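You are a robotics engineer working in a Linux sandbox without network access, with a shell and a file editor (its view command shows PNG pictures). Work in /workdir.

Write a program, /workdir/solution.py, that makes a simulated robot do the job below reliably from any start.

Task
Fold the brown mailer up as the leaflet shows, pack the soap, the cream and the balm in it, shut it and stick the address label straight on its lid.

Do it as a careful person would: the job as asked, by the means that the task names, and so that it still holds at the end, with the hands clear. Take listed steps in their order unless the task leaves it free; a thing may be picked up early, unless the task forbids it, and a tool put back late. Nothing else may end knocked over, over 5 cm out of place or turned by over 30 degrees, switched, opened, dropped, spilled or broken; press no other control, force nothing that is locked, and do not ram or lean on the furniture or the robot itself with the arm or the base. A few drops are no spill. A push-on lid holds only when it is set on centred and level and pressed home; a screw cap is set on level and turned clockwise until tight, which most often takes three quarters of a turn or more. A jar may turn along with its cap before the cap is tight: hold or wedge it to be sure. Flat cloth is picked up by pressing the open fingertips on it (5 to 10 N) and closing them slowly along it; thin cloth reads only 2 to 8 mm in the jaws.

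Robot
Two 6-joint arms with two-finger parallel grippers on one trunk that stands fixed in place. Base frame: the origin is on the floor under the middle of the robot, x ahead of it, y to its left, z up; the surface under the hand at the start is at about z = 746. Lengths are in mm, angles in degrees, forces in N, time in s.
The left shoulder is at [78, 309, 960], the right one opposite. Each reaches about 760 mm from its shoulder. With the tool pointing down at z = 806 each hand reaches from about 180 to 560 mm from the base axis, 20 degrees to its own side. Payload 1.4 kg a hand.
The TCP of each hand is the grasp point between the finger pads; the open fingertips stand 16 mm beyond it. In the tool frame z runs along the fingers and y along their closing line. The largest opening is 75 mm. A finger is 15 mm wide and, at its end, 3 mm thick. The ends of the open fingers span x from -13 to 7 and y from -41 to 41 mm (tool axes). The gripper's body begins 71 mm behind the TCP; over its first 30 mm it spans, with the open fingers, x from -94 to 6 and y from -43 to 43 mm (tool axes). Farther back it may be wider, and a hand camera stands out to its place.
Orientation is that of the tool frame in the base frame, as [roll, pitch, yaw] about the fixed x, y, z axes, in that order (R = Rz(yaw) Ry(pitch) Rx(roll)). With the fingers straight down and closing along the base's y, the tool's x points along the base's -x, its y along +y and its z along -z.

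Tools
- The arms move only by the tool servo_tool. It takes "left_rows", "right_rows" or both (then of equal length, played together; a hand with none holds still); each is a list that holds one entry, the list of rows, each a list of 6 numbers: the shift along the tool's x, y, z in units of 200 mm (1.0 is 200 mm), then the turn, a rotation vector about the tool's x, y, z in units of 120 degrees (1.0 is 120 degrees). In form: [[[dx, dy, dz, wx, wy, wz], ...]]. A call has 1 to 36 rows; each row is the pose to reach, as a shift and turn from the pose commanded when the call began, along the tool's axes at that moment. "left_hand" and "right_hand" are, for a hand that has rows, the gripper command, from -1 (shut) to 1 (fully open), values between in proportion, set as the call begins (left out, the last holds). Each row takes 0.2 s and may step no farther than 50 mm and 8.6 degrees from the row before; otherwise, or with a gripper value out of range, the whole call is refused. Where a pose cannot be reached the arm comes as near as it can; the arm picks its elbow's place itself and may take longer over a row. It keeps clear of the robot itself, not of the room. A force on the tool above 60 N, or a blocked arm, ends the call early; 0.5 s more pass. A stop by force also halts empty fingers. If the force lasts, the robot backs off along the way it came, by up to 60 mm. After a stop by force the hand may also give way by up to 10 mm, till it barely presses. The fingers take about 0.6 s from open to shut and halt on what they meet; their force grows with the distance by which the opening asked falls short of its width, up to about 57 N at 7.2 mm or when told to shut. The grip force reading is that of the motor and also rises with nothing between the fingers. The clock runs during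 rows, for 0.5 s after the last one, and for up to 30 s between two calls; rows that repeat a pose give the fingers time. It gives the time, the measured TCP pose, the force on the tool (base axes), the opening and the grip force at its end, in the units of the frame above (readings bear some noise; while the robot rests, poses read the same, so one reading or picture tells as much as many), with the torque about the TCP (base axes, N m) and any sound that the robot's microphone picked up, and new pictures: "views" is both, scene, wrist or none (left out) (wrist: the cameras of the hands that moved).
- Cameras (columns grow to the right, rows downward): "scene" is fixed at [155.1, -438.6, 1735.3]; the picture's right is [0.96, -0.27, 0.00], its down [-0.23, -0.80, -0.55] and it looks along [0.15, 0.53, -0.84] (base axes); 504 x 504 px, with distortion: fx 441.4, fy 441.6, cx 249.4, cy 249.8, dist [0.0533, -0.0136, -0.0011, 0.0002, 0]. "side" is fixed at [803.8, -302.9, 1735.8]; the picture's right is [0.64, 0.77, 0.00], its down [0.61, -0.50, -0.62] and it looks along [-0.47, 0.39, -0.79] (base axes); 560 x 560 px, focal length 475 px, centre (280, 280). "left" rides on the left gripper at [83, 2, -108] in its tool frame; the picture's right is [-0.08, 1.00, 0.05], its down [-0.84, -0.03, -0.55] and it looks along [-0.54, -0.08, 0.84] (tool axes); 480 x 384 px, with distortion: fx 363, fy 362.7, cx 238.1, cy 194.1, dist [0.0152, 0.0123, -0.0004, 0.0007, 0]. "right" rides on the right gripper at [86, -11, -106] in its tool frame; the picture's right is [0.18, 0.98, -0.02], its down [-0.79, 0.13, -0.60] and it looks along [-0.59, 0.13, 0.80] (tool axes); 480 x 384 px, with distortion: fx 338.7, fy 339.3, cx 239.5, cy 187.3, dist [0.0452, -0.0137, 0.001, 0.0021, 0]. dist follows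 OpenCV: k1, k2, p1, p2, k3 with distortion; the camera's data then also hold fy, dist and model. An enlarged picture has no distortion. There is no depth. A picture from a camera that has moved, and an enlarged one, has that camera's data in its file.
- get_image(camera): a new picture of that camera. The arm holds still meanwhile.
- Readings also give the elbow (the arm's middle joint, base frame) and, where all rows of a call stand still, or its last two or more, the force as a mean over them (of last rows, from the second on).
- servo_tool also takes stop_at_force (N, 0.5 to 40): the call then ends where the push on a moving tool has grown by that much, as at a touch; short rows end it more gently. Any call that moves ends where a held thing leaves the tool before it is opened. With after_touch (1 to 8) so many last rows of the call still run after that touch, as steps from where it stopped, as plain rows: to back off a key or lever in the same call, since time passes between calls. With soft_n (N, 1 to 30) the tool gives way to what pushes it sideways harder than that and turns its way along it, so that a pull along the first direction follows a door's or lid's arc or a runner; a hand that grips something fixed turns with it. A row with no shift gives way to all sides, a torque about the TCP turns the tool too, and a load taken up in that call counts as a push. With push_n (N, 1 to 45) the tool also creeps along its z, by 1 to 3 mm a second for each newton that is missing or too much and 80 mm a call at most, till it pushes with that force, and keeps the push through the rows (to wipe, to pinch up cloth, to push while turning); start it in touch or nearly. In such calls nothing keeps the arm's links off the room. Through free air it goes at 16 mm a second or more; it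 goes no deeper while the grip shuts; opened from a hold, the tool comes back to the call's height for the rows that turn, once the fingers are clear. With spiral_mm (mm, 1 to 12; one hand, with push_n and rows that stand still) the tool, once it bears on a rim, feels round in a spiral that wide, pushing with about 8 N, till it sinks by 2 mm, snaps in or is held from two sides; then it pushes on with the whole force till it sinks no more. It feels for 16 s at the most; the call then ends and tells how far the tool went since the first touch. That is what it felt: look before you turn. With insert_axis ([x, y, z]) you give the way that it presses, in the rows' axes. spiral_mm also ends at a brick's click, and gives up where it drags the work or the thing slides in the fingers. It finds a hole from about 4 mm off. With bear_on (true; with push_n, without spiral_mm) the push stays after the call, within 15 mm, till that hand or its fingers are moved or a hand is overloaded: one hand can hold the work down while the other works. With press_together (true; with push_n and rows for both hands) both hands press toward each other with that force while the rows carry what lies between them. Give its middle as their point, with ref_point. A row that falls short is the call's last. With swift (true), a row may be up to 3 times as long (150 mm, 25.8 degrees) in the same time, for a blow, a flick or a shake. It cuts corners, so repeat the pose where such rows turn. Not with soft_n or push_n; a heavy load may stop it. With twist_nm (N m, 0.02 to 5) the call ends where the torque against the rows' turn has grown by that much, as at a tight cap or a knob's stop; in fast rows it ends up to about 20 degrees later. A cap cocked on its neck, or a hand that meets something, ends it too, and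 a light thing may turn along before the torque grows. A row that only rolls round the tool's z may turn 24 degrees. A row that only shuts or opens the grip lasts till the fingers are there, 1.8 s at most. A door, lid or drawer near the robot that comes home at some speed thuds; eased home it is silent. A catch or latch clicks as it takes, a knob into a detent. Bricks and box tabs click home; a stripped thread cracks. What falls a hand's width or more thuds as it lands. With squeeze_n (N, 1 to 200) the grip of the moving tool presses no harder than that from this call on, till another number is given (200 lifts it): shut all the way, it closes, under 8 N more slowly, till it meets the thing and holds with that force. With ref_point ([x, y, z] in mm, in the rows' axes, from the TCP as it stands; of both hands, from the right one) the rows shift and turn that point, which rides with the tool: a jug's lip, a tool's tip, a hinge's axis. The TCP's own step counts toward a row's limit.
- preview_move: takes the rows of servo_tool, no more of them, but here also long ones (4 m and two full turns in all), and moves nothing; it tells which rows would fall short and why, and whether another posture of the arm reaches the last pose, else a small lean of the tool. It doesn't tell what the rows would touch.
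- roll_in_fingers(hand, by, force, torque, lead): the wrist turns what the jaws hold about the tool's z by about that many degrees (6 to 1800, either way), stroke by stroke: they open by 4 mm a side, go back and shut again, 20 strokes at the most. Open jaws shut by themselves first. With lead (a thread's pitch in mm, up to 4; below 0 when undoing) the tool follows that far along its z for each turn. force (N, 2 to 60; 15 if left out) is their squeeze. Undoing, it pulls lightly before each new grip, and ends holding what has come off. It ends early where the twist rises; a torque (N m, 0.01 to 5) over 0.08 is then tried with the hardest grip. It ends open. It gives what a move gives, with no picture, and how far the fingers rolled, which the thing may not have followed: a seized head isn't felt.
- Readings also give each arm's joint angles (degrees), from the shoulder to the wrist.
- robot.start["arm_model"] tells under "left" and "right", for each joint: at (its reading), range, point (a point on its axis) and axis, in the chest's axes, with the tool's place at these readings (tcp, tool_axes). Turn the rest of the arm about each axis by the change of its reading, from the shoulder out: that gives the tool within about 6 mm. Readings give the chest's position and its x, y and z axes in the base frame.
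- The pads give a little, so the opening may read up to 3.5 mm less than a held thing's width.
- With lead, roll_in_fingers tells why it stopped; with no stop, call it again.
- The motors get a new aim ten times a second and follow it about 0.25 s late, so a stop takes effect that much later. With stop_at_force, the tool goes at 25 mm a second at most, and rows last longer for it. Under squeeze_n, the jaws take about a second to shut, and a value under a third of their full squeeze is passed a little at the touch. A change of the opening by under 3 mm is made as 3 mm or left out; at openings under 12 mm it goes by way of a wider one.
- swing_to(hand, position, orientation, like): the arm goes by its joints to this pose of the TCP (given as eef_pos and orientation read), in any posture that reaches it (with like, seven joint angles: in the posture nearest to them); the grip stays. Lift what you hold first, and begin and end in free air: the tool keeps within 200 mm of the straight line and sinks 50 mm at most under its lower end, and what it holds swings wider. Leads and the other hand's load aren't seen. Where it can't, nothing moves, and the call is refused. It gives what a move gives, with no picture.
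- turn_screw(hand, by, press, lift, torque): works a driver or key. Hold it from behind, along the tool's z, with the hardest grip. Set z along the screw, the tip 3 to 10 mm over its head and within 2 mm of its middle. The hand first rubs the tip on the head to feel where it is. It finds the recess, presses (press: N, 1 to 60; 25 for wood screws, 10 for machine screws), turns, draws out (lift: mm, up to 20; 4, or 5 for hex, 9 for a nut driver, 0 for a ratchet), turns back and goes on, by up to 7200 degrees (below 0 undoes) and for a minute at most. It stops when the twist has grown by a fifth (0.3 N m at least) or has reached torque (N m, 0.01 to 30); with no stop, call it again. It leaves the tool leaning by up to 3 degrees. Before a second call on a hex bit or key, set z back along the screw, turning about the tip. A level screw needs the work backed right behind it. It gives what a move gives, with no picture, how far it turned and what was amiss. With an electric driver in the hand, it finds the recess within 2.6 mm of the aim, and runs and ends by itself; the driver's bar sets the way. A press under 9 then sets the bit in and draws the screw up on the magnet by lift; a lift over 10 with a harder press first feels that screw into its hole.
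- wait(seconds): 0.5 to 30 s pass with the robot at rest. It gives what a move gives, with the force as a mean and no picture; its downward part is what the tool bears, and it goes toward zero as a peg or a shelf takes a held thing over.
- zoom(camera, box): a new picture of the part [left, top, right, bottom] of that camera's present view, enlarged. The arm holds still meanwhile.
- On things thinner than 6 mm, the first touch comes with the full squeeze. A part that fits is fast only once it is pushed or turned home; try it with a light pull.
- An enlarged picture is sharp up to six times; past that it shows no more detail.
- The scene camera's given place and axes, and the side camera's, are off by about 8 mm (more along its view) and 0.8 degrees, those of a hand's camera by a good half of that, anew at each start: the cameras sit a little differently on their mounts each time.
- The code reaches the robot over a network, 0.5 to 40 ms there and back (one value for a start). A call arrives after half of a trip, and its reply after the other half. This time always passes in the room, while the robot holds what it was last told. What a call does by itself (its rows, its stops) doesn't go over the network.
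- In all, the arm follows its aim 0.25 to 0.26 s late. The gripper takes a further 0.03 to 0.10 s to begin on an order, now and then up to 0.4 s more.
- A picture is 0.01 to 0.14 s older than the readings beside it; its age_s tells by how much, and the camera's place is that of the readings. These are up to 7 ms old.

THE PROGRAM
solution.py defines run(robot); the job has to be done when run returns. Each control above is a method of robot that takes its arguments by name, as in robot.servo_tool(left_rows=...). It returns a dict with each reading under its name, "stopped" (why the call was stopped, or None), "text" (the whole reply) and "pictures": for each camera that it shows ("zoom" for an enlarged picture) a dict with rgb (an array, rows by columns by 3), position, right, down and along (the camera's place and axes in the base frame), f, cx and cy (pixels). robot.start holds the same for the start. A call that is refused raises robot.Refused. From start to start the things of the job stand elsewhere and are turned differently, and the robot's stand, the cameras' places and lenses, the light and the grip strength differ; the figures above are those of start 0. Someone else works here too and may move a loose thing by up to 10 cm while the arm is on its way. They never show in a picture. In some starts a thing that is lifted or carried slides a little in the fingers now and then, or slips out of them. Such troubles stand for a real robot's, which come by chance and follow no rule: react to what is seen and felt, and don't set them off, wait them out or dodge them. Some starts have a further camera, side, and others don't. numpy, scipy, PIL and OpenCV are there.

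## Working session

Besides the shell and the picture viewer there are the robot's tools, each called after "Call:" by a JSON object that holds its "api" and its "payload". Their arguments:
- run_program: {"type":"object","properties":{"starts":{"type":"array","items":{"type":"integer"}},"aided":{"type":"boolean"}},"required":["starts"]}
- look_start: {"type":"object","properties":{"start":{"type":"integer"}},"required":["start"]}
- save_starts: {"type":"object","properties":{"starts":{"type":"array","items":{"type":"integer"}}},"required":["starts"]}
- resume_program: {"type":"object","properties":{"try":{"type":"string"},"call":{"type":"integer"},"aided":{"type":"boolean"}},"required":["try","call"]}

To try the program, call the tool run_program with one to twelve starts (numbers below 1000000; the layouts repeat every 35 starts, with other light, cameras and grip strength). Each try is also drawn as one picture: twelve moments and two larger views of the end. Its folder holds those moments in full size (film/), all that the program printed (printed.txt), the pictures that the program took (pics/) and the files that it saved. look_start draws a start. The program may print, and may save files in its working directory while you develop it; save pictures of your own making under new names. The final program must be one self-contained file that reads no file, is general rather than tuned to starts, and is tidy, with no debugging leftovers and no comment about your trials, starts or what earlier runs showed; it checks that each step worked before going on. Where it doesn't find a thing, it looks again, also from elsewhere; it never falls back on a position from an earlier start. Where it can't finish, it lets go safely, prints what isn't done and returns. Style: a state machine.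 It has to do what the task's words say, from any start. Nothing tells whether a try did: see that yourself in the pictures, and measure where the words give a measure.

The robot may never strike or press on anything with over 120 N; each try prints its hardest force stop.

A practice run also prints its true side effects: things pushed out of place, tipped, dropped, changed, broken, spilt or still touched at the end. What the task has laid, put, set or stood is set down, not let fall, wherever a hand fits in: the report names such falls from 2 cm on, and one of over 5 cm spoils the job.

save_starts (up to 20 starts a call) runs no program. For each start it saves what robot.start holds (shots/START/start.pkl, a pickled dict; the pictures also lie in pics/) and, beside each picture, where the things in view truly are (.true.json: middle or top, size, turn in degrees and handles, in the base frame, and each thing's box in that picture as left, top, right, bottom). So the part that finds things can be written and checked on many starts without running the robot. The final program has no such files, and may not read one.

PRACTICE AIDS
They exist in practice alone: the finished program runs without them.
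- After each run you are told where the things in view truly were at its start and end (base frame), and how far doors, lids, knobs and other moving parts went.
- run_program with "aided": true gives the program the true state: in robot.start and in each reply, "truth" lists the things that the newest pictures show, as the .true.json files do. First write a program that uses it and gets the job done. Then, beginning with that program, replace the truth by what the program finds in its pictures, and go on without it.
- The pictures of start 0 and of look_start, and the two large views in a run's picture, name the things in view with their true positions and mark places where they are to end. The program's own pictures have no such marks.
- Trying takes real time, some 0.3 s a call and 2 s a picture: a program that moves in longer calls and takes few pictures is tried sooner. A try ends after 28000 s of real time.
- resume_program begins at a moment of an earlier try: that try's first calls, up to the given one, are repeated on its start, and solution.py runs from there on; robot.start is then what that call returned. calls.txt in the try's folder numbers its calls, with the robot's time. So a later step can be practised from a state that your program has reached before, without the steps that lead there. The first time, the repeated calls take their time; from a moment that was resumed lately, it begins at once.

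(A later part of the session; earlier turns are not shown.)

```bash
cd /workdir && for n in 105 106 108 113 117 120 133 137; do echo -n "$n "; grep -h -E "found order board|leaflet|folding place" runs/067_start$n/notes.txt | head -3 | sed -E 's/^\[[^]]*\] //; s/found order board \[[^]]*\]//' | tr '\n' ' ' | tr -s ' '; echo; done; for n in 108 113 117 120 133; do tools/nr 067 $n "CHECKPOINT tip" "released" 130 | grep -E "rubbed|wedged|gripped"; done; tools/nr 067 133 "CHECKPOINT align" "FAILURE" 150 | head -12
```

```text
105 leaflet [694.7 102.2 0. ] -4.00 rear 674.60 err [ 2.3 -4.7 -3.5 -1. ] [-1. 1.] folding place [ 16.7 395. 75. ] 
106 leaflet [ 708.8 -217.3 0. ] 23.00 rear 670.85 err [ 1. -5.6 -3.5 -1. ] [-1. -1.] folding place [ 289.7 370. -150. ] 
108 leaflet [771.8 218.9 0. ] 0.00 rear 666.01 err [-4.4 -3.1 -2.5 -1. ] [2. 1.] folding place [ 31.3 385. 95. ] 
113 leaflet [746.9 -88.9 0. ] -7.00 rear 638.61 err [ 6.9 -9.1 -2.5 1. ] [ 7. -6.] folding place [ 0.9 385. -70. ] 
117 leaflet [822.9 -76.2 0. ] -7.00 rear 739.31 err [ -1.4 -17.9 -2.5 1. ] [-1. 10.] folding place [ 3.8 425. -95. ] 
120 leaflet [800.7 -86.5 0. ] -7.00 rear 770.95 err [-4.2 0.9 -2.5 0. ] [0. 0.] folding place [ 6.1 450. -60. ] 
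133 leaflet [769. 162.8 -0. ] 1.00 rear 755.71 err [-1.9 1.3 -2.5 1. ] [2. 2.] folding place [ 29.6 440. 95. ] 
137 leaflet [874.4 -7.3 0. ] 3.00 rear 717.69 err [-109.6 21.7 -3.5 73. ] [-16. -21.] folding place [ 18.7 450. -60. ] 
[97] rubbed l at [-4.1 226.5 10.1] err [-2.1 -2.5 -0.8] F [-0.4 2.7 -1.3] w 50.70 Louter=3 Ltop=2
[100] wedged l at [-2.3 221.4 0.8] err [-0.3 -1.1 0.1] F [0.7 2.4 0.7] w 50.30 
[102] gripped l at [21.9 189.1 29.2] err [-1.9 -7.5 1.1] F [0.8 -2.2 -1.] w 2.00 Linner=19 Louter=6 Ltop=13
[110] rubbed l at [-0.1 211.4 17.6] err [1.9 -17.6 3.4] F [0.6 0.5 -0.9] w 50.60 
[113] wedged l at [-2.9 228.8 4.2] err [-0.9 6.3 0.7] F [1.1 5.9 2.] w 50.60 
[115] gripped l at [20. 201.1 25.2] err [-1.7 4.1 -3.2] F [6.1 0.7 -2.9] w 0.00 box[385, -84, 744] yaw-3 tilt0
[128] rubbed l at [-1.7 225.3 14.9] err [0.3 -3.7 0.5] F [0.3 2.4 -0.9] w 49.90 Louter=4 Ltop=2
[131] wedged l at [-3.5 226. 4.] err [-1.5 3.5 1.1] F [0.6 3.5 0.1] w 49.60 Louter=0
[133] gripped l at [11.1 204.9 33.8] err [-10.7 8. 5.5] F [2.1 3. 3.2] w 2.90 Linner=24 Louter=-0 Ltop=12 box[387, -88, 744] yaw-5
[91] rubbed l at [-1.8 226.1 13.8] err [0.2 -2.9 1.6] F [5.9 1.6 -2.3] w 50.70 Linner=2 Louter=3 Ltop=2
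[94] wedged l at [-3.5 227.1 2.5] err [-1.5 4.6 0.8] F [0.6 4.7 2.4] w 50.50 Louter=-0 Ltop=1
[96] gripped l at [26.5 199.1 25.3] err [0.5 2.7 -2.6] F [-2.3 -0.8 -1.5] w 0.00 Linner=0 box[441, -85, 748] yaw0 tilt0
[109] rubbed l at [-2.9 223.3 12.9] err [-0.9 -5.7 0.4] F [-0.9 2.5 -0.2] w 50.70 Louter=3
[112] wedged l at [-3.3 223.6 2.4] err [-1.3 1.1 0.7] F [0.5 2.8 1.4] w 50.50 Louter=0
[114] gripped l at [20.3 196. 34.3] err [-5.6 -0.4 6.4] F [-4.9 1. 3.] w 2.20 Linner=26 Louter=1 Ltop=11 box[443, -86, 748] yaw-1 
[136] rubbed l at [-1.5 221.2 14.4] err [0.5 -7.8 2.] F [1.1 1.8 -0.9] w 49.80 Linner=14 Louter=3 Ltop=3 box[451, -90, 748] yaw6 t
[139] wedged l at [-3.9 217.3 2.4] err [-1.9 -5.2 0.6] F [-1.6 1.5 0.3] w 49.60 Linner=12 Louter=0 Ltop=1
[141] gripped l at [20.2 189.2 27.9] err [-1.5 -7.8 -0.5] F [3.6 -2.3 -1.6] w 2.00 Linner=24 Ltop=9
[102] rubbed l at [-3.3 226.5 13.] err [-1.3 -2.5 0.9] F [0.8 3.6 -0.7] w 50.60 Linner=2 Louter=3 Ltop=2
[105] wedged l at [-4.1 227.1 2.4] err [-2.1 4.6 1.] F [-0.2 4.8 3.] w 50.60 Louter=0
[107] gripped l at [12.5 201.4 32.1] err [-9.3 4.5 3.7] F [0.3 0.6 0.] w 2.20 Linner=27 Louter=1 Ltop=13 box[453, -69, 758] yaw2 t
[129] rubbed l at [-2.4 219.8 14.9] err [-0.4 -9.2 2.6] F [-1.2 2.9 0.5] w 49.90 Linner=16 Louter=3 Ltop=5 box[460, -74, 758] yaw9
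[132] wedged l at [-3.4 218.2 3.] err [-1.4 -4.3 1.4] F [-1. 0.2 0.8] w 49.90 Linner=13 Louter=1 Ltop=3
[134] gripped l at [17.4 189.9 27.6] err [-2.4 -7.6 -1.1] F [2.8 -2. -1.2] w 2.20 Linner=23 Ltop=9 box[459, -74, 758] yaw9 tilt0
[147] rubbed l at [-2.2 211.2 17.1] err [-0.2 -17.8 3.4] F [-0.2 0.6 -1.1] w 50.20 Linner=18 Louter=4 Ltop=4 Rfront ear=3 box[627,
[150] wedged l at [-3.2 217.9 3.3] err [-1.2 -4.6 1.9] F [-1.2 1.2 0.7] w 50.20 Linner=16 Louter=1 Ltop=3 box[626, 16, 759] yaw68 
[152] gripped l at [17.3 192.1 32.3] err [-2.5 -5.3 3.5] F [1.5 -1.4 -2.5] w 3.50 Louter=0 box[623, 1, 768] yaw69 tilt10
[167] rubbed l at [-2.9 228. 12.] err [-0.9 -1. -0.8] F [3.3 4.2 -1.6] w 50.20 Louter=3
[170] wedged l at [-2.4 220.9 2.5] err [-0.4 -1.6 0.7] F [2.9 2.6 -1.7] w 49.90 
[172] gripped l at [27.8 187.7 28.9] err [-0.2 -8.6 1.] F [-2.2 -2.2 -0.5] w 2.00 Linner=16 Ltop=13
[67] == CHECKPOINT align box[464, 63, 748] yaw-17 tilt0
[67] folding place [29.6 440. 95.]
[72] look [0. -0. -0.] 
[72] slide left 120/8/180 0.29
[73] slide right 150/16/180 0.27
[76] slide [-1.1 1. 0.] l at [-81. 154. 2.7] err [15.9 -2.8 2.] F [5.9 -1.5 0.8] w 0.00 box[458, 65, 748] yaw-19 tilt0
[76] slide [0. -1.5 0.] r at [53.6 -113.2 3.1] err [-4.7 18.3 1.3] F [0.7 -1.1 1.2] w 0.00 
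[77] slide [-2. 1.8 0.] l at [-116.9 154. 2.4] err [12.3 -2.1 1.8] F [0.9 0.5 1.5] w 0.00 
[77] slide [1.3 -1.5 0.] r at [53.9 -112.6 4.] err [-9.1 -3.7 2.3] F [3.3 1.9 2.6] w 0.00 
[78] slide [-2.7 2.2 0.] l at [-131.6 151.6 1.8] err [8.2 0.4 1.2] F [3.1 -0.7 2.3] w 0.00 box[458, 66, 748] yaw-19 tilt0
[78] slide [3. -1.1 0.] r at [57.3 -108.3 4.7] err [-14.2 -9.4 2.9] F [3.5 2. 7.3] w 0.00 
[79] slide [-3. 2.4 0.] l at [-133.4 152.2 1.8] err [6.4 0.9 1.2] F [1.4 -1.1 2.5] w 0.00 
```

```bash
cd /workdir && wc -l src/*.py && ls runs | tail -20 && cat src/h_walls.py
```

```text
   164 src/a_kin.py
   312 src/b_card.py
   347 src/c_rig.py
   140 src/d_plan.py
   172 src/e_survey.py
   234 src/f_moves.py
   201 src/g_sight.py
   186 src/h_walls.py
   161 src/i_sides.py
    56 src/j_pack.py
   151 src/k_lid.py
   102 src/m_label.py
   225 src/n_job.py
   147 src/z_dev.py
  2598 total
065_start57
065_start67
066_start105
066_start106
066_start108
066_start113
066_start115
066_start117
066_start120
066_start127
066_start133
066_start31
067_start105
067_start106
067_start108
067_start113
067_start117
067_start120
067_start133
067_start137
from g_sight import *  # DEV


# ---------------------------------------------------------------- front and back walls, ears

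OVERBEND, SET_AT = 140.0, 150.0


def turned_for_folding(x, y):
    """The farther left the blank lies, the more it is turned and moved off for the left hand to get under its lid."""
    return placed(np.clip(392 + 0.33 * y, x, x + 40), y, np.clip(13 + 0.13 * y, 4, 24))


class WallFolder(Looker):
    """Card springs back by about two fifths, so each crease is held far beyond square until it sets."""

    def flap_rim(self, side, u, outer=0.0, roll=0.0):
        angles = {side + " outer": outer, side + " top": roll / 2, side + " inner": roll / 2}
        return self.rim(side + " inner", (u, SIGN[side] * INNER_END), SIGN[side] * 90, angles)

    def pry(self, hand):
        """Get a fingertip under the side flap: rub its edge up a little, then slide in along the table."""
        arm, way, opening = self.arms[hand], SIGN[hand], 50
        rim, spot = self.flap_rim(hand, -2), vec(0, way * opening / 2, TIP[2])
        inward = -rim[:3, 1]

        def at(out, up, tilt):
            return fork(rim, way, opening, tilt, 0, out, up + 1.9 * math.sin(math.radians(tilt)))

        def table():
            self.rig.press(hand, -3 * EZ, 2)
            return apply(arm.pose, spot)[2] - apply(arm.goal, spot)[2] + 0.3

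        self.go(hand, at(5, 22, 12), opening, [at(5, 0, 12)], 40)
        z = table()
        steps = ([(5, 0.6, 0, 0)] * 2 + [(3, 0.6, 0, 0), (1, 0.6, 1, 0)] + [(-0.5, 0.6, 2, 0)] * 2
                 + [(-0.5, 0, 2.5, -4)] * 2 + [(-0.5, 0, 4.5, -1)] * 2 + [(-0.5, k, 4.5, 0.3) for k in (3, 6, 9, 12, 12)])
        self.rig.play({hand: [at(out, z + up, 12) for out, up, _, _ in steps]}, None,
                      {hand: [push * inward + lift * EZ for _, _, push, lift in steps]})
        st(self, "rubbed", hand, spot)  # TRACE
        self.rig.line(hand, [at(6, 11, 12), at(6, 8, 45), at(6, 0, 45)], 50)
        z = table()
        self.rig.play({hand: [at(out, z, 45) for out in (6, 4, 2, 0, -2, -4, -6, -7)]}, None,
                      {hand: [0 * inward, inward, 2 * inward - 0.3 * EZ]})
        st(self, "wedged", hand, spot)  # TRACE

    def tip_up(self):
        """Take the left flap and swing the blank up round its front crease, so that the lid leaves the table."""
        hand, roll = "left", 40
        turned = turned_for_folding(*self.place[:2, 3])

        def grasp(lean, angle=0.0, share=0.0, opening=THICK):
            tipping = blend(self.place, turned, share) @ folded({"bottom": angle})["bottom"] @ inv(self.place)
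            return tipping @ fork(self.flap_rim(hand, 28, 0, roll), 1, opening, 90, lean, depth=24)

        lean, swing = self.choose(
            hand, [(abs(b - 20) / 100 - a / 15, (b, a)) for b in range(0, 46, 5) for a in (55, 60, 65)],
            [(lambda b, a, k=k: grasp(b, k * a), {}, THICK) for k in (0, 0.5, 1)]
            + [(lambda b, a: grasp(b, 22, 1), {}, THICK)], False, ["left inner"])
        self.hold("right", -2, [-45], 24)
        self.pry(hand)
        self.rig.line(hand, [fork(self.flap_rim(hand, -2), 1, 50, 48, 0, -18, 9),
                             shifted(grasp(lean, opening=50), -9 * EZ)], 40)
        st(self, "under", hand)  # TRACE
        self.rig.play({hand: [shifted(grasp(lean, opening=w), -k * EZ)
                              for w, k in ((34, 9), (18, 9), (3, 8), (3, 4), (3, 0))]}, {hand: 0})
        st(self, "gripped", hand)  # TRACE
        if self.arms[hand].opening < 1:
            raise Failure("the side flap did not come off the table")
        self.hold("right", -88, [-45], 18, [{}, {"bottom": swing}])
        self.rig.line(hand, [grasp(lean, a) for a in np.arange(5, swing + 1, 5)], 60)
        st(self, "swung", hand)  # TRACE
        self.rig.call("wait", seconds=6)
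        self.rig.line(hand, [grasp(lean, a) for a in np.arange(swing - 5, 24, -5)], 60)
        self.angles["bottom"] = 22
        self.release("right")
        self.rig.line(hand, [grasp(lean, 22, k) for k in (0, 0.33, 0.67, 1)], 50)
        self.place = turned
        self.rig.grip(hand, 30)
        self.rig.line(hand, [backed(self.arms[hand].goal, 50)])
        st(self, "released", hand)  # TRACE

    def behind(self, panel, point, changes, off=0.0):
        """A stop on the outer face of a panel, in the shape that the mailer has after these changes."""
        angles = self.shape(changes)
        place, normal = self.face(panel, (*point, -off), angles)
        return Stop(place, -normal, angles)

    def raise_back(self):
        """Prop the lid on the left fingers, press the bottom down and swing the back wall upright."""
        stops = [self.behind("lid", (138, v), {"left wing": w}, off) for v, w, off in ((150, 0, 16), (114, 10, 16), (78, 40, 4))]
        stops += [self.behind("lid", (150, 78), {"bottom": 0, "back": a, "left wing": w})
                  for a, w in ((44, 40), (62, 20), (80, 0), (98, 0))]
        outside, under, *poses = self.plan("left", stops, mate=False)
        self.hold("right", -88, [-45], 12)
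        self.go("left", outside, 0, [under, shifted(poses[0], -6 * EZ), poses[0]])
        self.hold("right", -15, [25], 26, [{"bottom": 0, "front": 27, "back": a} for a in (90, 100)])
        self.angles.update(bottom=0, front=27, back=50)
        self.shove("left", poses[1:], [-2.5 * s.normal for s in stops[3:]], 35)
        st(self, "raised", "left")  # TRACE
        self.rig.call("wait", seconds=6)
        self.rig.line("left", poses[-2:0:-1], 80)
        self.release("right")
        st(self, "let go", "left")  # TRACE

    def crease(self, hand, panel, point, shapes, force, seconds, rest):
        """Push on a panel's outer face so that the mailer goes through these shapes, and ease back to one of them."""
        stops = [self.behind(panel, point, a, 10 * (i == 0)) for i, a in enumerate(shapes)]
        poses = self.plan(hand, stops)
        self.go(hand, poses[0], 0)
        self.shove(hand, poses, [-force * s.normal * min(1, i / 3) for i, s in enumerate(stops)], 35)
        st(self, panel, hand)  # TRACE
        self.rig.call("wait", seconds=seconds)
        self.rig.line(hand, poses[rest:-1][::-1], 45)
        st(self, panel, hand)  # TRACE

    def square_back(self, hand):
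        self.crease(hand, "lid", (175, SIGN[hand] * 70), [{"back": self.angles["back"]}, {"back": 91}], 2.5, 0.5, 0)
        self.angles["back"] = 88

    def bear_down(self, hand, wall, spot=TIP):
        """Press a wall on over while its ears give way, and keep it there until its crease has set."""
        arm, force = self.arms[hand], 20.0
        push = unit(self.panel(wall, {wall: OVERBEND})[:3, 2] - 2.2 * EZ)
        for _ in range(8):
            self.rig.press(hand, force * push, 5)
            u, _, z = apply(inv(self.place) @ arm.pose, spot)
            along = DEPTH + (u if wall == "front" else -u)
            angle = 180 - math.degrees(math.atan2(z - 5, along))
            st(self, f"{wall} {force:.0f} N {angle:.0f}", hand)  # TRACE
            force = np.clip(force + np.clip(1.3 * (SET_AT - angle), -7, 5) - 1.5, 5, 30)
        self.rig.press(hand, 3 * push, 3)
        self.angles.update({wall: 88, f"left {wall} ear": -14, f"right {wall} ear": -14})

    def hold_flap(self):
        if self.holds.get("right") != "flap":
            self.hold("right", 0, [-188], 36, [{"back": a} for a in range(70, 145, 8)], 72)

    def set_back(self):
        now = self.angles["back"]
        steps = np.linspace(now, OVERBEND - 4, 1 + math.ceil((OVERBEND - now) / 25))
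        stops = [self.behind("lid", (144, 72), {"back": a}, 9 * (a == now)) for a in steps]
        stops += [self.behind("lid", (128, 55), {"back": OVERBEND}), self.behind("back", (113, 35), {"back": OVERBEND + 4})]
        stops[-1].lean = 15
        poses = self.plan("left", stops)
        self.go("left", poses[0], 0)
        self.shove("left", poses, [-s.normal * 4 * min(1, (s.angles["back"] - now) / 90) for s in stops], 35)
        st(self, "back", "left")  # TRACE
        self.bear_down("left", "back")
        self.rig.line("left", poses[max(0, np.searchsorted(steps, 82) - 1):-1][::-1], 80)
        st(self, "back", "left")  # TRACE

    def set_front(self):
        """Carry the front wall's edge up on an open finger, then push it on over with the fingertip."""
        hand, opening = "left", 26
        crease = self.rim("bottom", (-DEPTH, 26), 180)
        steps = [self.angles["front"] - 8] + [a for a in range(40, 146, 15) if a > self.angles["front"] + 5]

        def at(way, tilt, lean, angle, out=0.0):
            edge = 62.6 * vec(math.cos(math.radians(angle)), math.sin(math.radians(angle))) + (0, MID)
            slope = math.radians(max(angle, 90 - tilt))
            tip = edge - 11 * vec(math.cos(slope), math.sin(slope))
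            return fork(crease, way, opening, tilt, lean, tip[0] + MID + out, max(tip[1], 5))

        pick = self.choose(
            hand, [(abs(t - 20) / 40 + abs(b) / 100, (w, t, b)) for w in (1, -1) for t in (8, 14, 20) for b in (-20, 0, 20)],
            [(lambda w, t, b, a=a: at(w, t, b, a, 6), self.shape({"front": 0}), opening) for a in (steps[0], 90, 145)])
        first = at(*pick, steps[0], 6)
        self.go(hand, shifted(first, 40 * EZ), opening, [first])
        poses = [at(*pick, a) for a in steps]
        self.shove(hand, poses, [max(0, a - 25) / 24 * self.panel("front", {"front": a})[:3, 2] for a in steps], 11)
        st(self, "front", hand)  # TRACE
        self.bear_down(hand, "front", vec(0, pick[0] * opening / 2, TIP[2]))
        self.rig.line(hand, [at(*pick, a) for a in (130, 110, 90, 70)] + [shifted(at(*pick, 70), 30 * EZ)], 80)
        st(self, "front", hand)  # TRACE

    def fold_ear(self, side, wall):
        """The push is low on the ear, so that it hardly tips the wall that carries it."""
        ear, end = f"{side} {wall} ear", 157
        now, upright = self.angles.get(ear, 0.0), self.angles[wall]
        steps = np.linspace(now, end, 1 + math.ceil((end - now) / 24))
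        sunk = min(upright, 76) if ear == "left back ear" else upright
        shapes = [{ear: a, wall: np.interp(a, (90, end), (upright, sunk))} for a in steps]
        point = (70 if wall == "back" else -68, SIGN[side] * 139)
        self.crease(side, ear, point, shapes, 2.0, 8, max(0, np.searchsorted(steps, 86) - 1))
        self.angles.update({ear: 93, wall: sunk})
```

```bash
cd /workdir && cat src/n_job.py src/z_dev.py exp/job.py
```

```text
from m_label import *  # DEV


# ---------------------------------------------------------------- the job

# Room (mm) that the flat blank should keep from each thing, and how much that matters.
ELBOW_ROOM = [("feeder", 12, 1.0), ("feeder", 70, 0.008), ("board", 14, 1.0), ("board", 45, 0.01), ("leaflet", 8, 1.0)]


class Job(Labeller):
    """The state machine. Each state does a step, checks it and names the state that follows."""

    TRIES = 4

    def __init__(self, robot):
        super().__init__(robot)
        self.state, self.visits = ("survey",), Counter()
        self.nearest = 0.0

    def run(self):
        while self.state != ("done",) and self.visits[self.state] < self.TRIES:
            if enter(self): return  # TRACE
            self.visits[self.state] += 1
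            try:
                self.state = getattr(self, "state_" + self.state[0])(*self.state[1:])
            except (Failure, self.rig.robot.Refused) as trouble:
                print(f"{' '.join(self.state)}: {trouble}")
                if failed(self, trouble): return  # TRACE
                self.let_go()
        self.let_go()
        print("The mailer is packed, shut and labelled." if self.state == ("done",) else
              f"Not done: the step '{' '.join(self.state)}' and all that follows it.")

    def let_go(self):
        """Free both hands and draw them back."""
        for hand in sorted(HANDS, key=lambda h: h in self.holds):
            arm = self.arms[hand]
            arm.load = []
            for step in (lambda: self.release(hand), lambda: self.rig.grip(hand, max(arm.opening + 8, 26), squeeze_n=200),
                         lambda: self.park(hand)):
                try:
                    step()
                except (Failure, self.rig.robot.Refused) as trouble:
                    print(f"letting go: {trouble}")

    def crowding(self, spots, yaw, wishes=ELBOW_ROOM):
        """How badly the flat blank would lack room at each of these spots."""
        rim = cut_edges({})[0][::3] @ rot(EZ, yaw).T + spots[:, None]
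        return 0.3 * np.maximum(self.nearest - spots[:, 0], 0) ** 2 + sum(
            weight * np.maximum(room - box_distance(rim, *self.obstacles[name]).min(1), 0) ** 2
            for name, room, weight in wishes)

    def folding_place(self):
        """Where the blank has room, both lying straight and turned for folding."""
        options = []
        for y in range(-150, 96, 5):
            spots = np.array([(x, y, 0) for x in range(370, 451, 5)])
            turned = np.array([turned_for_folding(x, y) for x in spots[:, 0]])
            cost = (self.crowding(spots, 0) + self.crowding(turned[:, :3, 3], heading_of(turned[0]), ELBOW_ROOM[:-1])) / 2
            cost += ((spots[:, 0] - 400) / 25) ** 2 + ((y + 60) / 35) ** 2
            options.append((cost.min(), *spots[cost.argmin(), :2]))
        note("folding place", np.array(min(options)))  # TRACE
        return placed(*min(options)[1:], 0)

    def way_to(self, goal):
        """Places that lead the flat blank to the goal past its neighbours."""
        count = steps_between(self.place, goal, 100, 16)
        offsets = plan_grid((-60, -60), (61, 61), 6, 0).reshape(-1, 3)
        places = [blend(self.place, goal, i / count) for i in range(1, count)]
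        costs = [self.crowding(p[:3, 3] + offsets, heading_of(p)) + (offsets ** 2).sum(1) / 100 for p in places]
        return [shifted(p, offsets[cost.argmin()]) for p, cost in zip(places, costs)] + [goal]

    def box_place(self, room, yaw, low, high):
        """A place for the box with this room to the feeder, between these bounds of y."""
        return placed(max(385, self.nearest - 45), np.clip(corners(self.obstacles["feeder"])[:, 1].max() + room, low, high), yaw)

    def state_survey(self):
        for hand in HANDS:
            self.park(hand)
        if not self.find_blank():
            raise Failure("the blank is not in sight")
        anchor(self)  # TRACE
        x, y = self.place[:2, 3]
        self.nearest = x - 28
        self.obstacles = {"right": Block(placed(400, y - 530, 0), vec(400, 300, 80)),
                          "left": Block(placed(400, y + 530, 0), vec(400, 300, 30)),
                          "leaflet": Block(placed(x + 400, y, 0), vec(110, 400, 230))}
        self.calibrate("right")
        self.find_label(self.beside("right"))
        self.park("right")
        self.calibrate("left")
        self.find_leaflet("left")
        self.find_cartons(CARTONS, self.beside("left"))
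        del self.obstacles["left"]
        self.find_board()
        return "align",

    def state_align(self):
        goal = self.folding_place()
        for attempt in range(4):
            self.look("left", "left inner", "lid")
            if steps_between(self.place, goal, 7 + 3 * attempt, 2.5 + attempt / 2) == 1:
                return "tip",
            ahead = 1 if heading_of(self.place) > 0 else -1
            self.slide(vec(ahead * (DEPTH + 8), EAR_END + 3, 0), vec(ahead * 9, 16, 0), self.way_to(goal))
            self.park("right")
        raise Failure("the blank does not slide to its place")

    def state_tip(self):
        self.tip_up()
        self.look("left", "lid", "left wing")
        return ("prop",) if self.angles["bottom"] > 8 else ("tip",)

    def state_prop(self):
        self.raise_back()
        self.look("right", "lid", "right inner")
        return ("back",) if self.angles["back"] > 30 else ("tip",)

    def state_back(self):
        self.hold_flap()
        self.set_back()
        self.look("left", "back", "left back ear", "left front ear")
        return ("front",) if self.angles["back"] > 80 else ("back",)

    def state_front(self):
        self.hold_flap()
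        self.set_front()
        self.look("left", "back", "left back ear", "left front ear")
        return ("ear", "left", "back") if self.angles["front"] > 75 else ("front",)

    def state_ear(self, side, wall):
        self.hold_flap() if side == "left" else self.take_side("left")
        self.fold_ear(side, wall)
        self.look(side, "back", side + " front ear", side + " outer")
        if self.angles[f"{side} {wall} ear"] < 87:
            return "ear", side, wall
        return ("ear", side, "front") if wall == "back" else ("flap", side)

    def state_flap(self, side):
        self.take_front("right", [{"back": 88}]) if side == "left" else self.take_side("left")
        if side == "left":
            self.square_back(side)
        self.look(side, "back", side + " inner")
        self.raise_flap(side)
        self.look(side, "back", side + " inner")
        return ("roll", side) if self.angles[side + " outer"] > 20 else ("flap", side)

    def state_roll(self, side):
        self.take_front("right") if side == "left" else self.take_side("left")
        if heading_of(self.place) > 8:
            self.carry(other(side), placed(max(self.place[0, 3], 405), self.place[1, 3] + 15, 0))
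            self.look(side, "back", side + " inner")
        self.roll_flap(side)
        self.release(other(side))
        self.park(other(side))
        if side == "right":
            return "turn",
        self.carry(side, self.box_place(340, 0, -60, min(self.place[1, 3] + 120, 150)))
        self.look("right", "back", "right back ear", "right front ear")
        return "ear", "right", "back"

    def state_turn(self):
        self.take_side("right")
        self.carry("right", self.box_place(210, 40, -30, 60))
        self.release("right")
        self.park("right")
        self.look("left", "back")
        return "pack", "cream"

    def state_pack(self, name):
        self.find_cartons([name], self.around(self.obstacles[name], 260) + self.beside("left"))
        self.pack(name, THICK + (name == "soap") * 19)
        self.look("left", "back")
        rest = [n for n in CARTONS if n not in self.packed]
        return ("pack", rest[0]) if rest else ("face",)

    def state_face(self):
        self.take_side("right")
        self.carry("right", self.box_place(175, 0, -40, 60))
        self.look("left", "lid", "left wing")
        return "wing", "left"

    def state_wing(self, side):
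        wing = side + " wing"
        self.take_side(other(side))
        if side in self.holds:
            self.release(side)
            self.park(side)
            self.carry("left", self.box_place(210, 0, 25, 60))
            self.look(side, "lid", wing)
        if self.angles.get(wing, 0) < 35:
            self.turn_wing(side)
            self.look(side, "lid", wing)
        if self.angles[wing] < 82:
            self.pinch_wing(side)
            self.look(side, "lid", wing, "tuck")
        if self.angles[wing] < 82:
            return "wing", side
        return ("wing", "right") if side == "left" else ("tuck",)

    def state_tuck(self):
        self.take_side("left")
        self.break_tuck("right")
        self.look("right", "lid", "tuck")
        return ("lid",) if self.angles["tuck"] > 28 else ("tuck",)

    def state_lid(self):
        self.take_side("left")
        self.shut_lid("right")
        self.park("left")
        self.look("right", "lid")
        if self.angles["lid"] < 87:
            raise Failure("the lid has sprung open")
        return "label",

    def state_label(self):
        self.find_label(self.around(self.label, 230) + self.beside("right"))
        self.stick_label()
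        self.look("right", "lid")
        note(lab(), lab("brown mailer"), tr("lid"))  # TRACE
        return "done",


def run(robot):
    Job(robot).run()

# ---------------------------------------------------------------- development only
import pickle, base64, zlib, time, traceback
np.set_printoptions(precision=1, suppress=True, linewidth=250)
DEV = dict(calls=0, log=[], notes=[], truth=None, clock=0)
def note(*a):
    if not ''.join(map(str, a)).strip(): return
    DEV['notes'].append('[%d %.0fs] ' % (DEV['calls'], DEV['clock']) + ' '.join('%.2f' % x if isinstance(x, float) else str(x) for x in a))
def trace(rig, tool, args, reply):
    DEV['calls'] += 1
    DEV['clock'] = reply.get('clock', DEV['clock'])
    if 'truth' in reply: DEV['truth'] = reply['truth']
    odd = {k: v for k, v in reply.items() if v and not any(w in k for w in ('text', 'clock', 'stops so', 'stopped in', '_eef', '_orient', 'force', '_torque', '_grip', 'joint', 'elbow', 'chest', 'truth', 'pictures'))}
    if odd and tool not in ('zoom',): note('!!', odd)
    job = DEV.get('job')
    DEV['log'].append(dict(n=DEV['calls'], tool=tool, reply=reply, pose={h: a.pose for h, a in rig.arms.items()}, goal={h: a.goal for h, a in rig.arms.items()},
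        aim={h: a.aim for h, a in rig.arms.items()}, eye={h: a.eye() for h, a in rig.arms.items()}, q={h: (a.q, a.slack, a.opening) for h, a in rig.arms.items()}, fixed={c: v.pose for c, v in rig.fixed.items()},
        place=getattr(job, 'place', None), angles=dict(getattr(job, 'angles', {})), wall=time.time()))
def tr(*names):
    out = []
    for t in DEV['truth'] or []:
        n = t['name'].replace('brown mailer ', '').replace(' wall', '').replace('left ', 'L').replace('right ', 'R')
        if 'now' in t and 'mailer' in t['name'] and (abs(t['now'] - DEV.setdefault('last', {}).get(n, 0)) > 1.5 or n in names):
            out.append('%s=%.0f' % (n, t['now'])); DEV['last'][n] = t['now']
        if n == 'brown mailer':
            b = 'box%s yaw%.0f tilt%s' % ([int(v) for v in t['centre']], t['yaw'] + 90, t['tilt'])
            if b != DEV.get('lastbox'): out.append(b)
            DEV['lastbox'] = b
    return 'TRUE ' + ' '.join(sorted(out))
def lean_of(p):
    z = -p[:3, 2]; heading = math.degrees(math.atan2(z[1], z[0])); tilt = math.degrees(math.acos(np.clip(z[2], -1, 1)))
    x = rot(rot(EZ, heading) @ EY, -tilt) @ p[:3, 0]
    return '%.0f/%.0f/%.0f' % (heading, tilt, math.degrees(math.atan2(x[1], x[0])))
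def true_angles():
    return {t['name'][13:].replace(' wall', '').replace('lid wing', 'wing').replace('tuck flap', 'tuck').replace('lid tuck', 'tuck'): t['now'] for t in DEV['truth'] or [] if 'now' in t and 'mailer' in t['name']}
def true_place(job):
    t = thing('brown mailer')
    if t: return job.W @ placed(*t['centre'][:2], t['yaw'] + 90, job.z0)
def anchor(job):
    t = thing('brown mailer')
    if t: job.z0 = t['centre'][2] - 1.5; job.W = job.place @ inv(placed(*t['centre'][:2], t['yaw'] + 90, job.z0))
def check(job, name, block):
    t = thing(name)
    if t and hasattr(job, 'W'):
        P = job.W @ placed(*t['centre'][:2], t['yaw'] + 90 * ('label' in name or 'board' in name), t['centre'][2])
        note('found', name, block.place[:2, 3], 'err', np.r_[(block.place - P)[:3, 3], wrap(heading_of(block.place) - heading_of(P), 180)], (np.sort(2 * block.half[:2]) - np.sort(t['size'][:2])) * ('label' not in name))
    else: note('found', name, block.place[:3, 3], heading_of(block.place), 2 * block.half)
def st(job, tag, h, spot=TIP):
    a = job.arms[h]; m = inv(job.place)
    note(tag, h[0], 'at', apply(m @ a.pose, spot), 'err', apply(m @ a.pose, spot) - apply(m @ a.goal, spot), 'F', a.force, 'w', a.opening, tr())
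def _freeze(o):
    if isinstance(o, View):
        return ('@View', {k: (v.shape if k == 'rgb' else v) for k, v in o.__dict__.items() if k not in ('layers', 'free')})
    if isinstance(o, Block): return ('@@', *o)
    if isinstance(o, dict): return {k: _freeze(v) for k, v in o.items()}
    if isinstance(o, (list, tuple)): return type(o)(_freeze(v) for v in o)
    if globals().get(type(o).__name__) is type(o) and hasattr(o, '__dict__'):
        return ('@' + type(o).__name__, {k: _freeze(v) for k, v in o.__dict__.items() if k != 'robot'})
    return o
def _thaw(o):
    if isinstance(o, tuple) and len(o) == 3 and isinstance(o[0], str) and o[0] == '@@': return Block(*o[1:])
    if isinstance(o, tuple) and len(o) == 2 and isinstance(o[0], str) and o[0][0] == '@':
        c = globals()[o[0][1:]]; x = c.__new__(c); x.__dict__.update({k: _thaw(v) for k, v in o[1].items()})
        if c is View: x.rgb = np.zeros(x.rgb, np.uint8)
        return x
    if isinstance(o, dict): return {k: _thaw(v) for k, v in o.items()}
    if isinstance(o, (list, tuple)): return type(o)(_thaw(v) for v in o)
    return o
def checkpoint(job, name):
    pickle.dump((DEV['calls'], _freeze(job.__dict__)), open('ck_%d.pkl' % DEV['calls'], 'wb'))
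    note('== CHECKPOINT', name, tr())
def revive(cls, robot):
    if not CHECKPOINT:
        job = cls(robot)
    else:
        DEV['calls'], d = pickle.loads(zlib.decompress(base64.b64decode(CHECKPOINT)))
        job = cls.__new__(cls); job.__dict__.update(_thaw(d)); job.rig.robot = robot; job.arms = job.rig.arms
    DEV['job'] = job
    for a in job.arms.values(): a.__dict__.setdefault('push', np.zeros(3)); a.__dict__.setdefault('load', [])
    job.__dict__.setdefault('holds', {})
    return job
def snap(job, size=190, cams=('scene', 'side'), at=(30, 0, 40)):
    for c in cams:
        if c in job.rig.fixed: job.rig.close_up(c, apply(job.place, np.array(at) + size * np.r_[np.eye(3)[:2], -np.eye(3)[:2]]))
def run(robot):  # replaces the plain run
    t = time.time()
    import signal
    def bark(*a): raise RuntimeError('watchdog')
    signal.signal(signal.SIGVTALRM, bark); signal.setitimer(signal.ITIMER_VIRTUAL, 200 if "MOCK" in globals() else 1500, 5)
    signal.signal(signal.SIGALRM, bark); signal.setitimer(signal.ITIMER_REAL, 6000, 5)
    try:
        main(robot)
    except Exception:
        note(" | ".join(l.strip() for l in traceback.format_exc().split("\n") if l.strip(" ~^") and "File" not in l)[-420:])
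    note('wall %.0f cpu %.0f' % (time.time() - t, time.process_time()))
    open('notes.txt', 'w').write('\n'.join(DEV['notes']) + '\n')
    pickle.dump(DEV['log'], open('log.pkl', 'wb'))
def true_look(job, hand=None, panels=()):
    seen = {}; first = DEV['calls'] + (not hand); t = None
    if hand: seen.update(true_angles()); t = thing('brown mailer')
    for c in (*job.rig.fixed, *HANDS):
        if c == hand: continue
        job.rig.picture(c) if c in HANDS else job.rig.close_up(c, apply(job.place, cut_edges(job.angles)[0] * 1.15))
        seen.update(true_angles()); t = thing('brown mailer') or t
    if t is None: return
    p = job.W @ placed(*t['centre'][:2], t['yaw'] + 90, job.z0)
    if t['tilt'] >= 3 and job.angles.get('back', 0) < 20: seen['bottom'] = t['tilt']; seen['front'] = seen.get('front', t['tilt']) - t['tilt']; p = p @ frame(p=(DEPTH * (1 - math.cos(math.radians(t['tilt']))), 0, 0))
    else: seen['bottom'] = 0
    DEV['log'][-1]['look'] = (dict(job.angles), seen, p, first, hand, panels)
    job.angles.update(seen); d = gap(job.place, p)
    if np.abs(d[:2]).max() > 1.4 or abs(d[5]) > 1.2:
        if job.grasp is not None: job.grasp = inv(p) @ job.place @ job.grasp
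        job.place = p
    note('look', d[[0, 1, 5]], tr())
def draw(job, poses=None, angles=None, openings=None, name='/workdir/view/d.png', k=1.0):
    out = []; m = inv(job.place); angles = job.angles if angles is None else angles
    for ax in (np.array([[0, -1, 0], [-1, 0, 0]]), np.array([[0, -1, 0], [0, 0, -1]]), np.array([[-1, 0, 0], [0, 0, -1]])):
        im = np.full((420, 460, 3), 255, np.uint8); c = vec(230, 210 if ax[1, 0] else 390)
        P = lambda p: np.round(k * np.asarray(p) @ ax.T + c).astype(np.int32)
        for h, col in zip(HANDS, ((0, 0, 220), (220, 90, 0))):
            a = job.arms[h]; ce, ra, _ = body_spheres(a, (poses or {}).get(h, a.goal), (openings or {}).get(h, a.opening))
            for p, r in zip(P(apply(m, ce)), ra): cv2.circle(im, tuple(map(int, p)), max(1, int(k * r)), col, 1)
        for n, t in folded(angles).items(): cv2.polylines(im, [P(apply(t, np.c_[PANELS[n].outline, np.full(len(PANELS[n].outline), MID)]))], True, (0, 90, 0), 2)
        for pl, half in job.boxes():
            cv2.polylines(im, [cv2.convexHull(P(apply(m @ pl, np.array([(x, y, z) for x in (1, -1) for y in (1, -1) for z in (1, -1)]) * half)))], True, (120, 120, 120), 1)
        out.append(im)
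    cv2.imwrite(name, np.hstack(out))
def why(job, hand, pose, angles, opening=0.0, skip=()):
    arm = job.arms[hand]; q = arm.posture(pose)[0]; c, r, m = body_spheres(arm, pose, opening)
    t = job.arms[other(hand)]; tc, tr_, _ = body_spheres(t, t.goal, t.opening); big = r > 3
    card = {n: (card_distance(c[big], job.place, angles, [k for k in PANELS if k != n]) - r[big]).min() for n in PANELS if n not in skip}
    n = min(card, key=card.get)
    box = [int((box_distance(c, *b) - r).min()) for b in job.boxes()]
    return 'q%s margin %.0f plate %.0f table %.0f mate %.0f %s %.0f boxes %s' % (q.round().astype(int), m, plate_gap(arm, q, opening), (c[big, 2] - r[big]).min(), sphere_gap(c, r, tc, tr_), n, card[n], box)
def thing(name):
    for t in DEV['truth'] or []:
        if t['name'] == name: return t
def lab(name='address label'): return ' '.join(str(v) for k, v in (thing(name) or {}).items() if k not in ('name', 'box', 'size'))
def shots(job, p, size=90):
    for c in job.rig.fixed: job.rig.close_up(c, p + size * np.r_[np.eye(3), -np.eye(3)])
def enter(job):
    checkpoint(job, ' '.join(job.state))
    return job.state[:len(DEV.get('until', 'x'))] == DEV.get('until')
def failed(job, trouble):
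    note('FAILURE', trouble, [f.name for f in traceback.extract_tb(trouble.__traceback__)[1:]]); DEV['fails'] = DEV.get('fails', 0) + 1
    if job.place is not None: shots(job, apply(job.place, (30, 0, 40)), 200)
    return DEV['fails'] > DEV.get('patience', 0)
def main(robot):
    DEV['patience']=1; job=revive(Job,robot); job.run()
```

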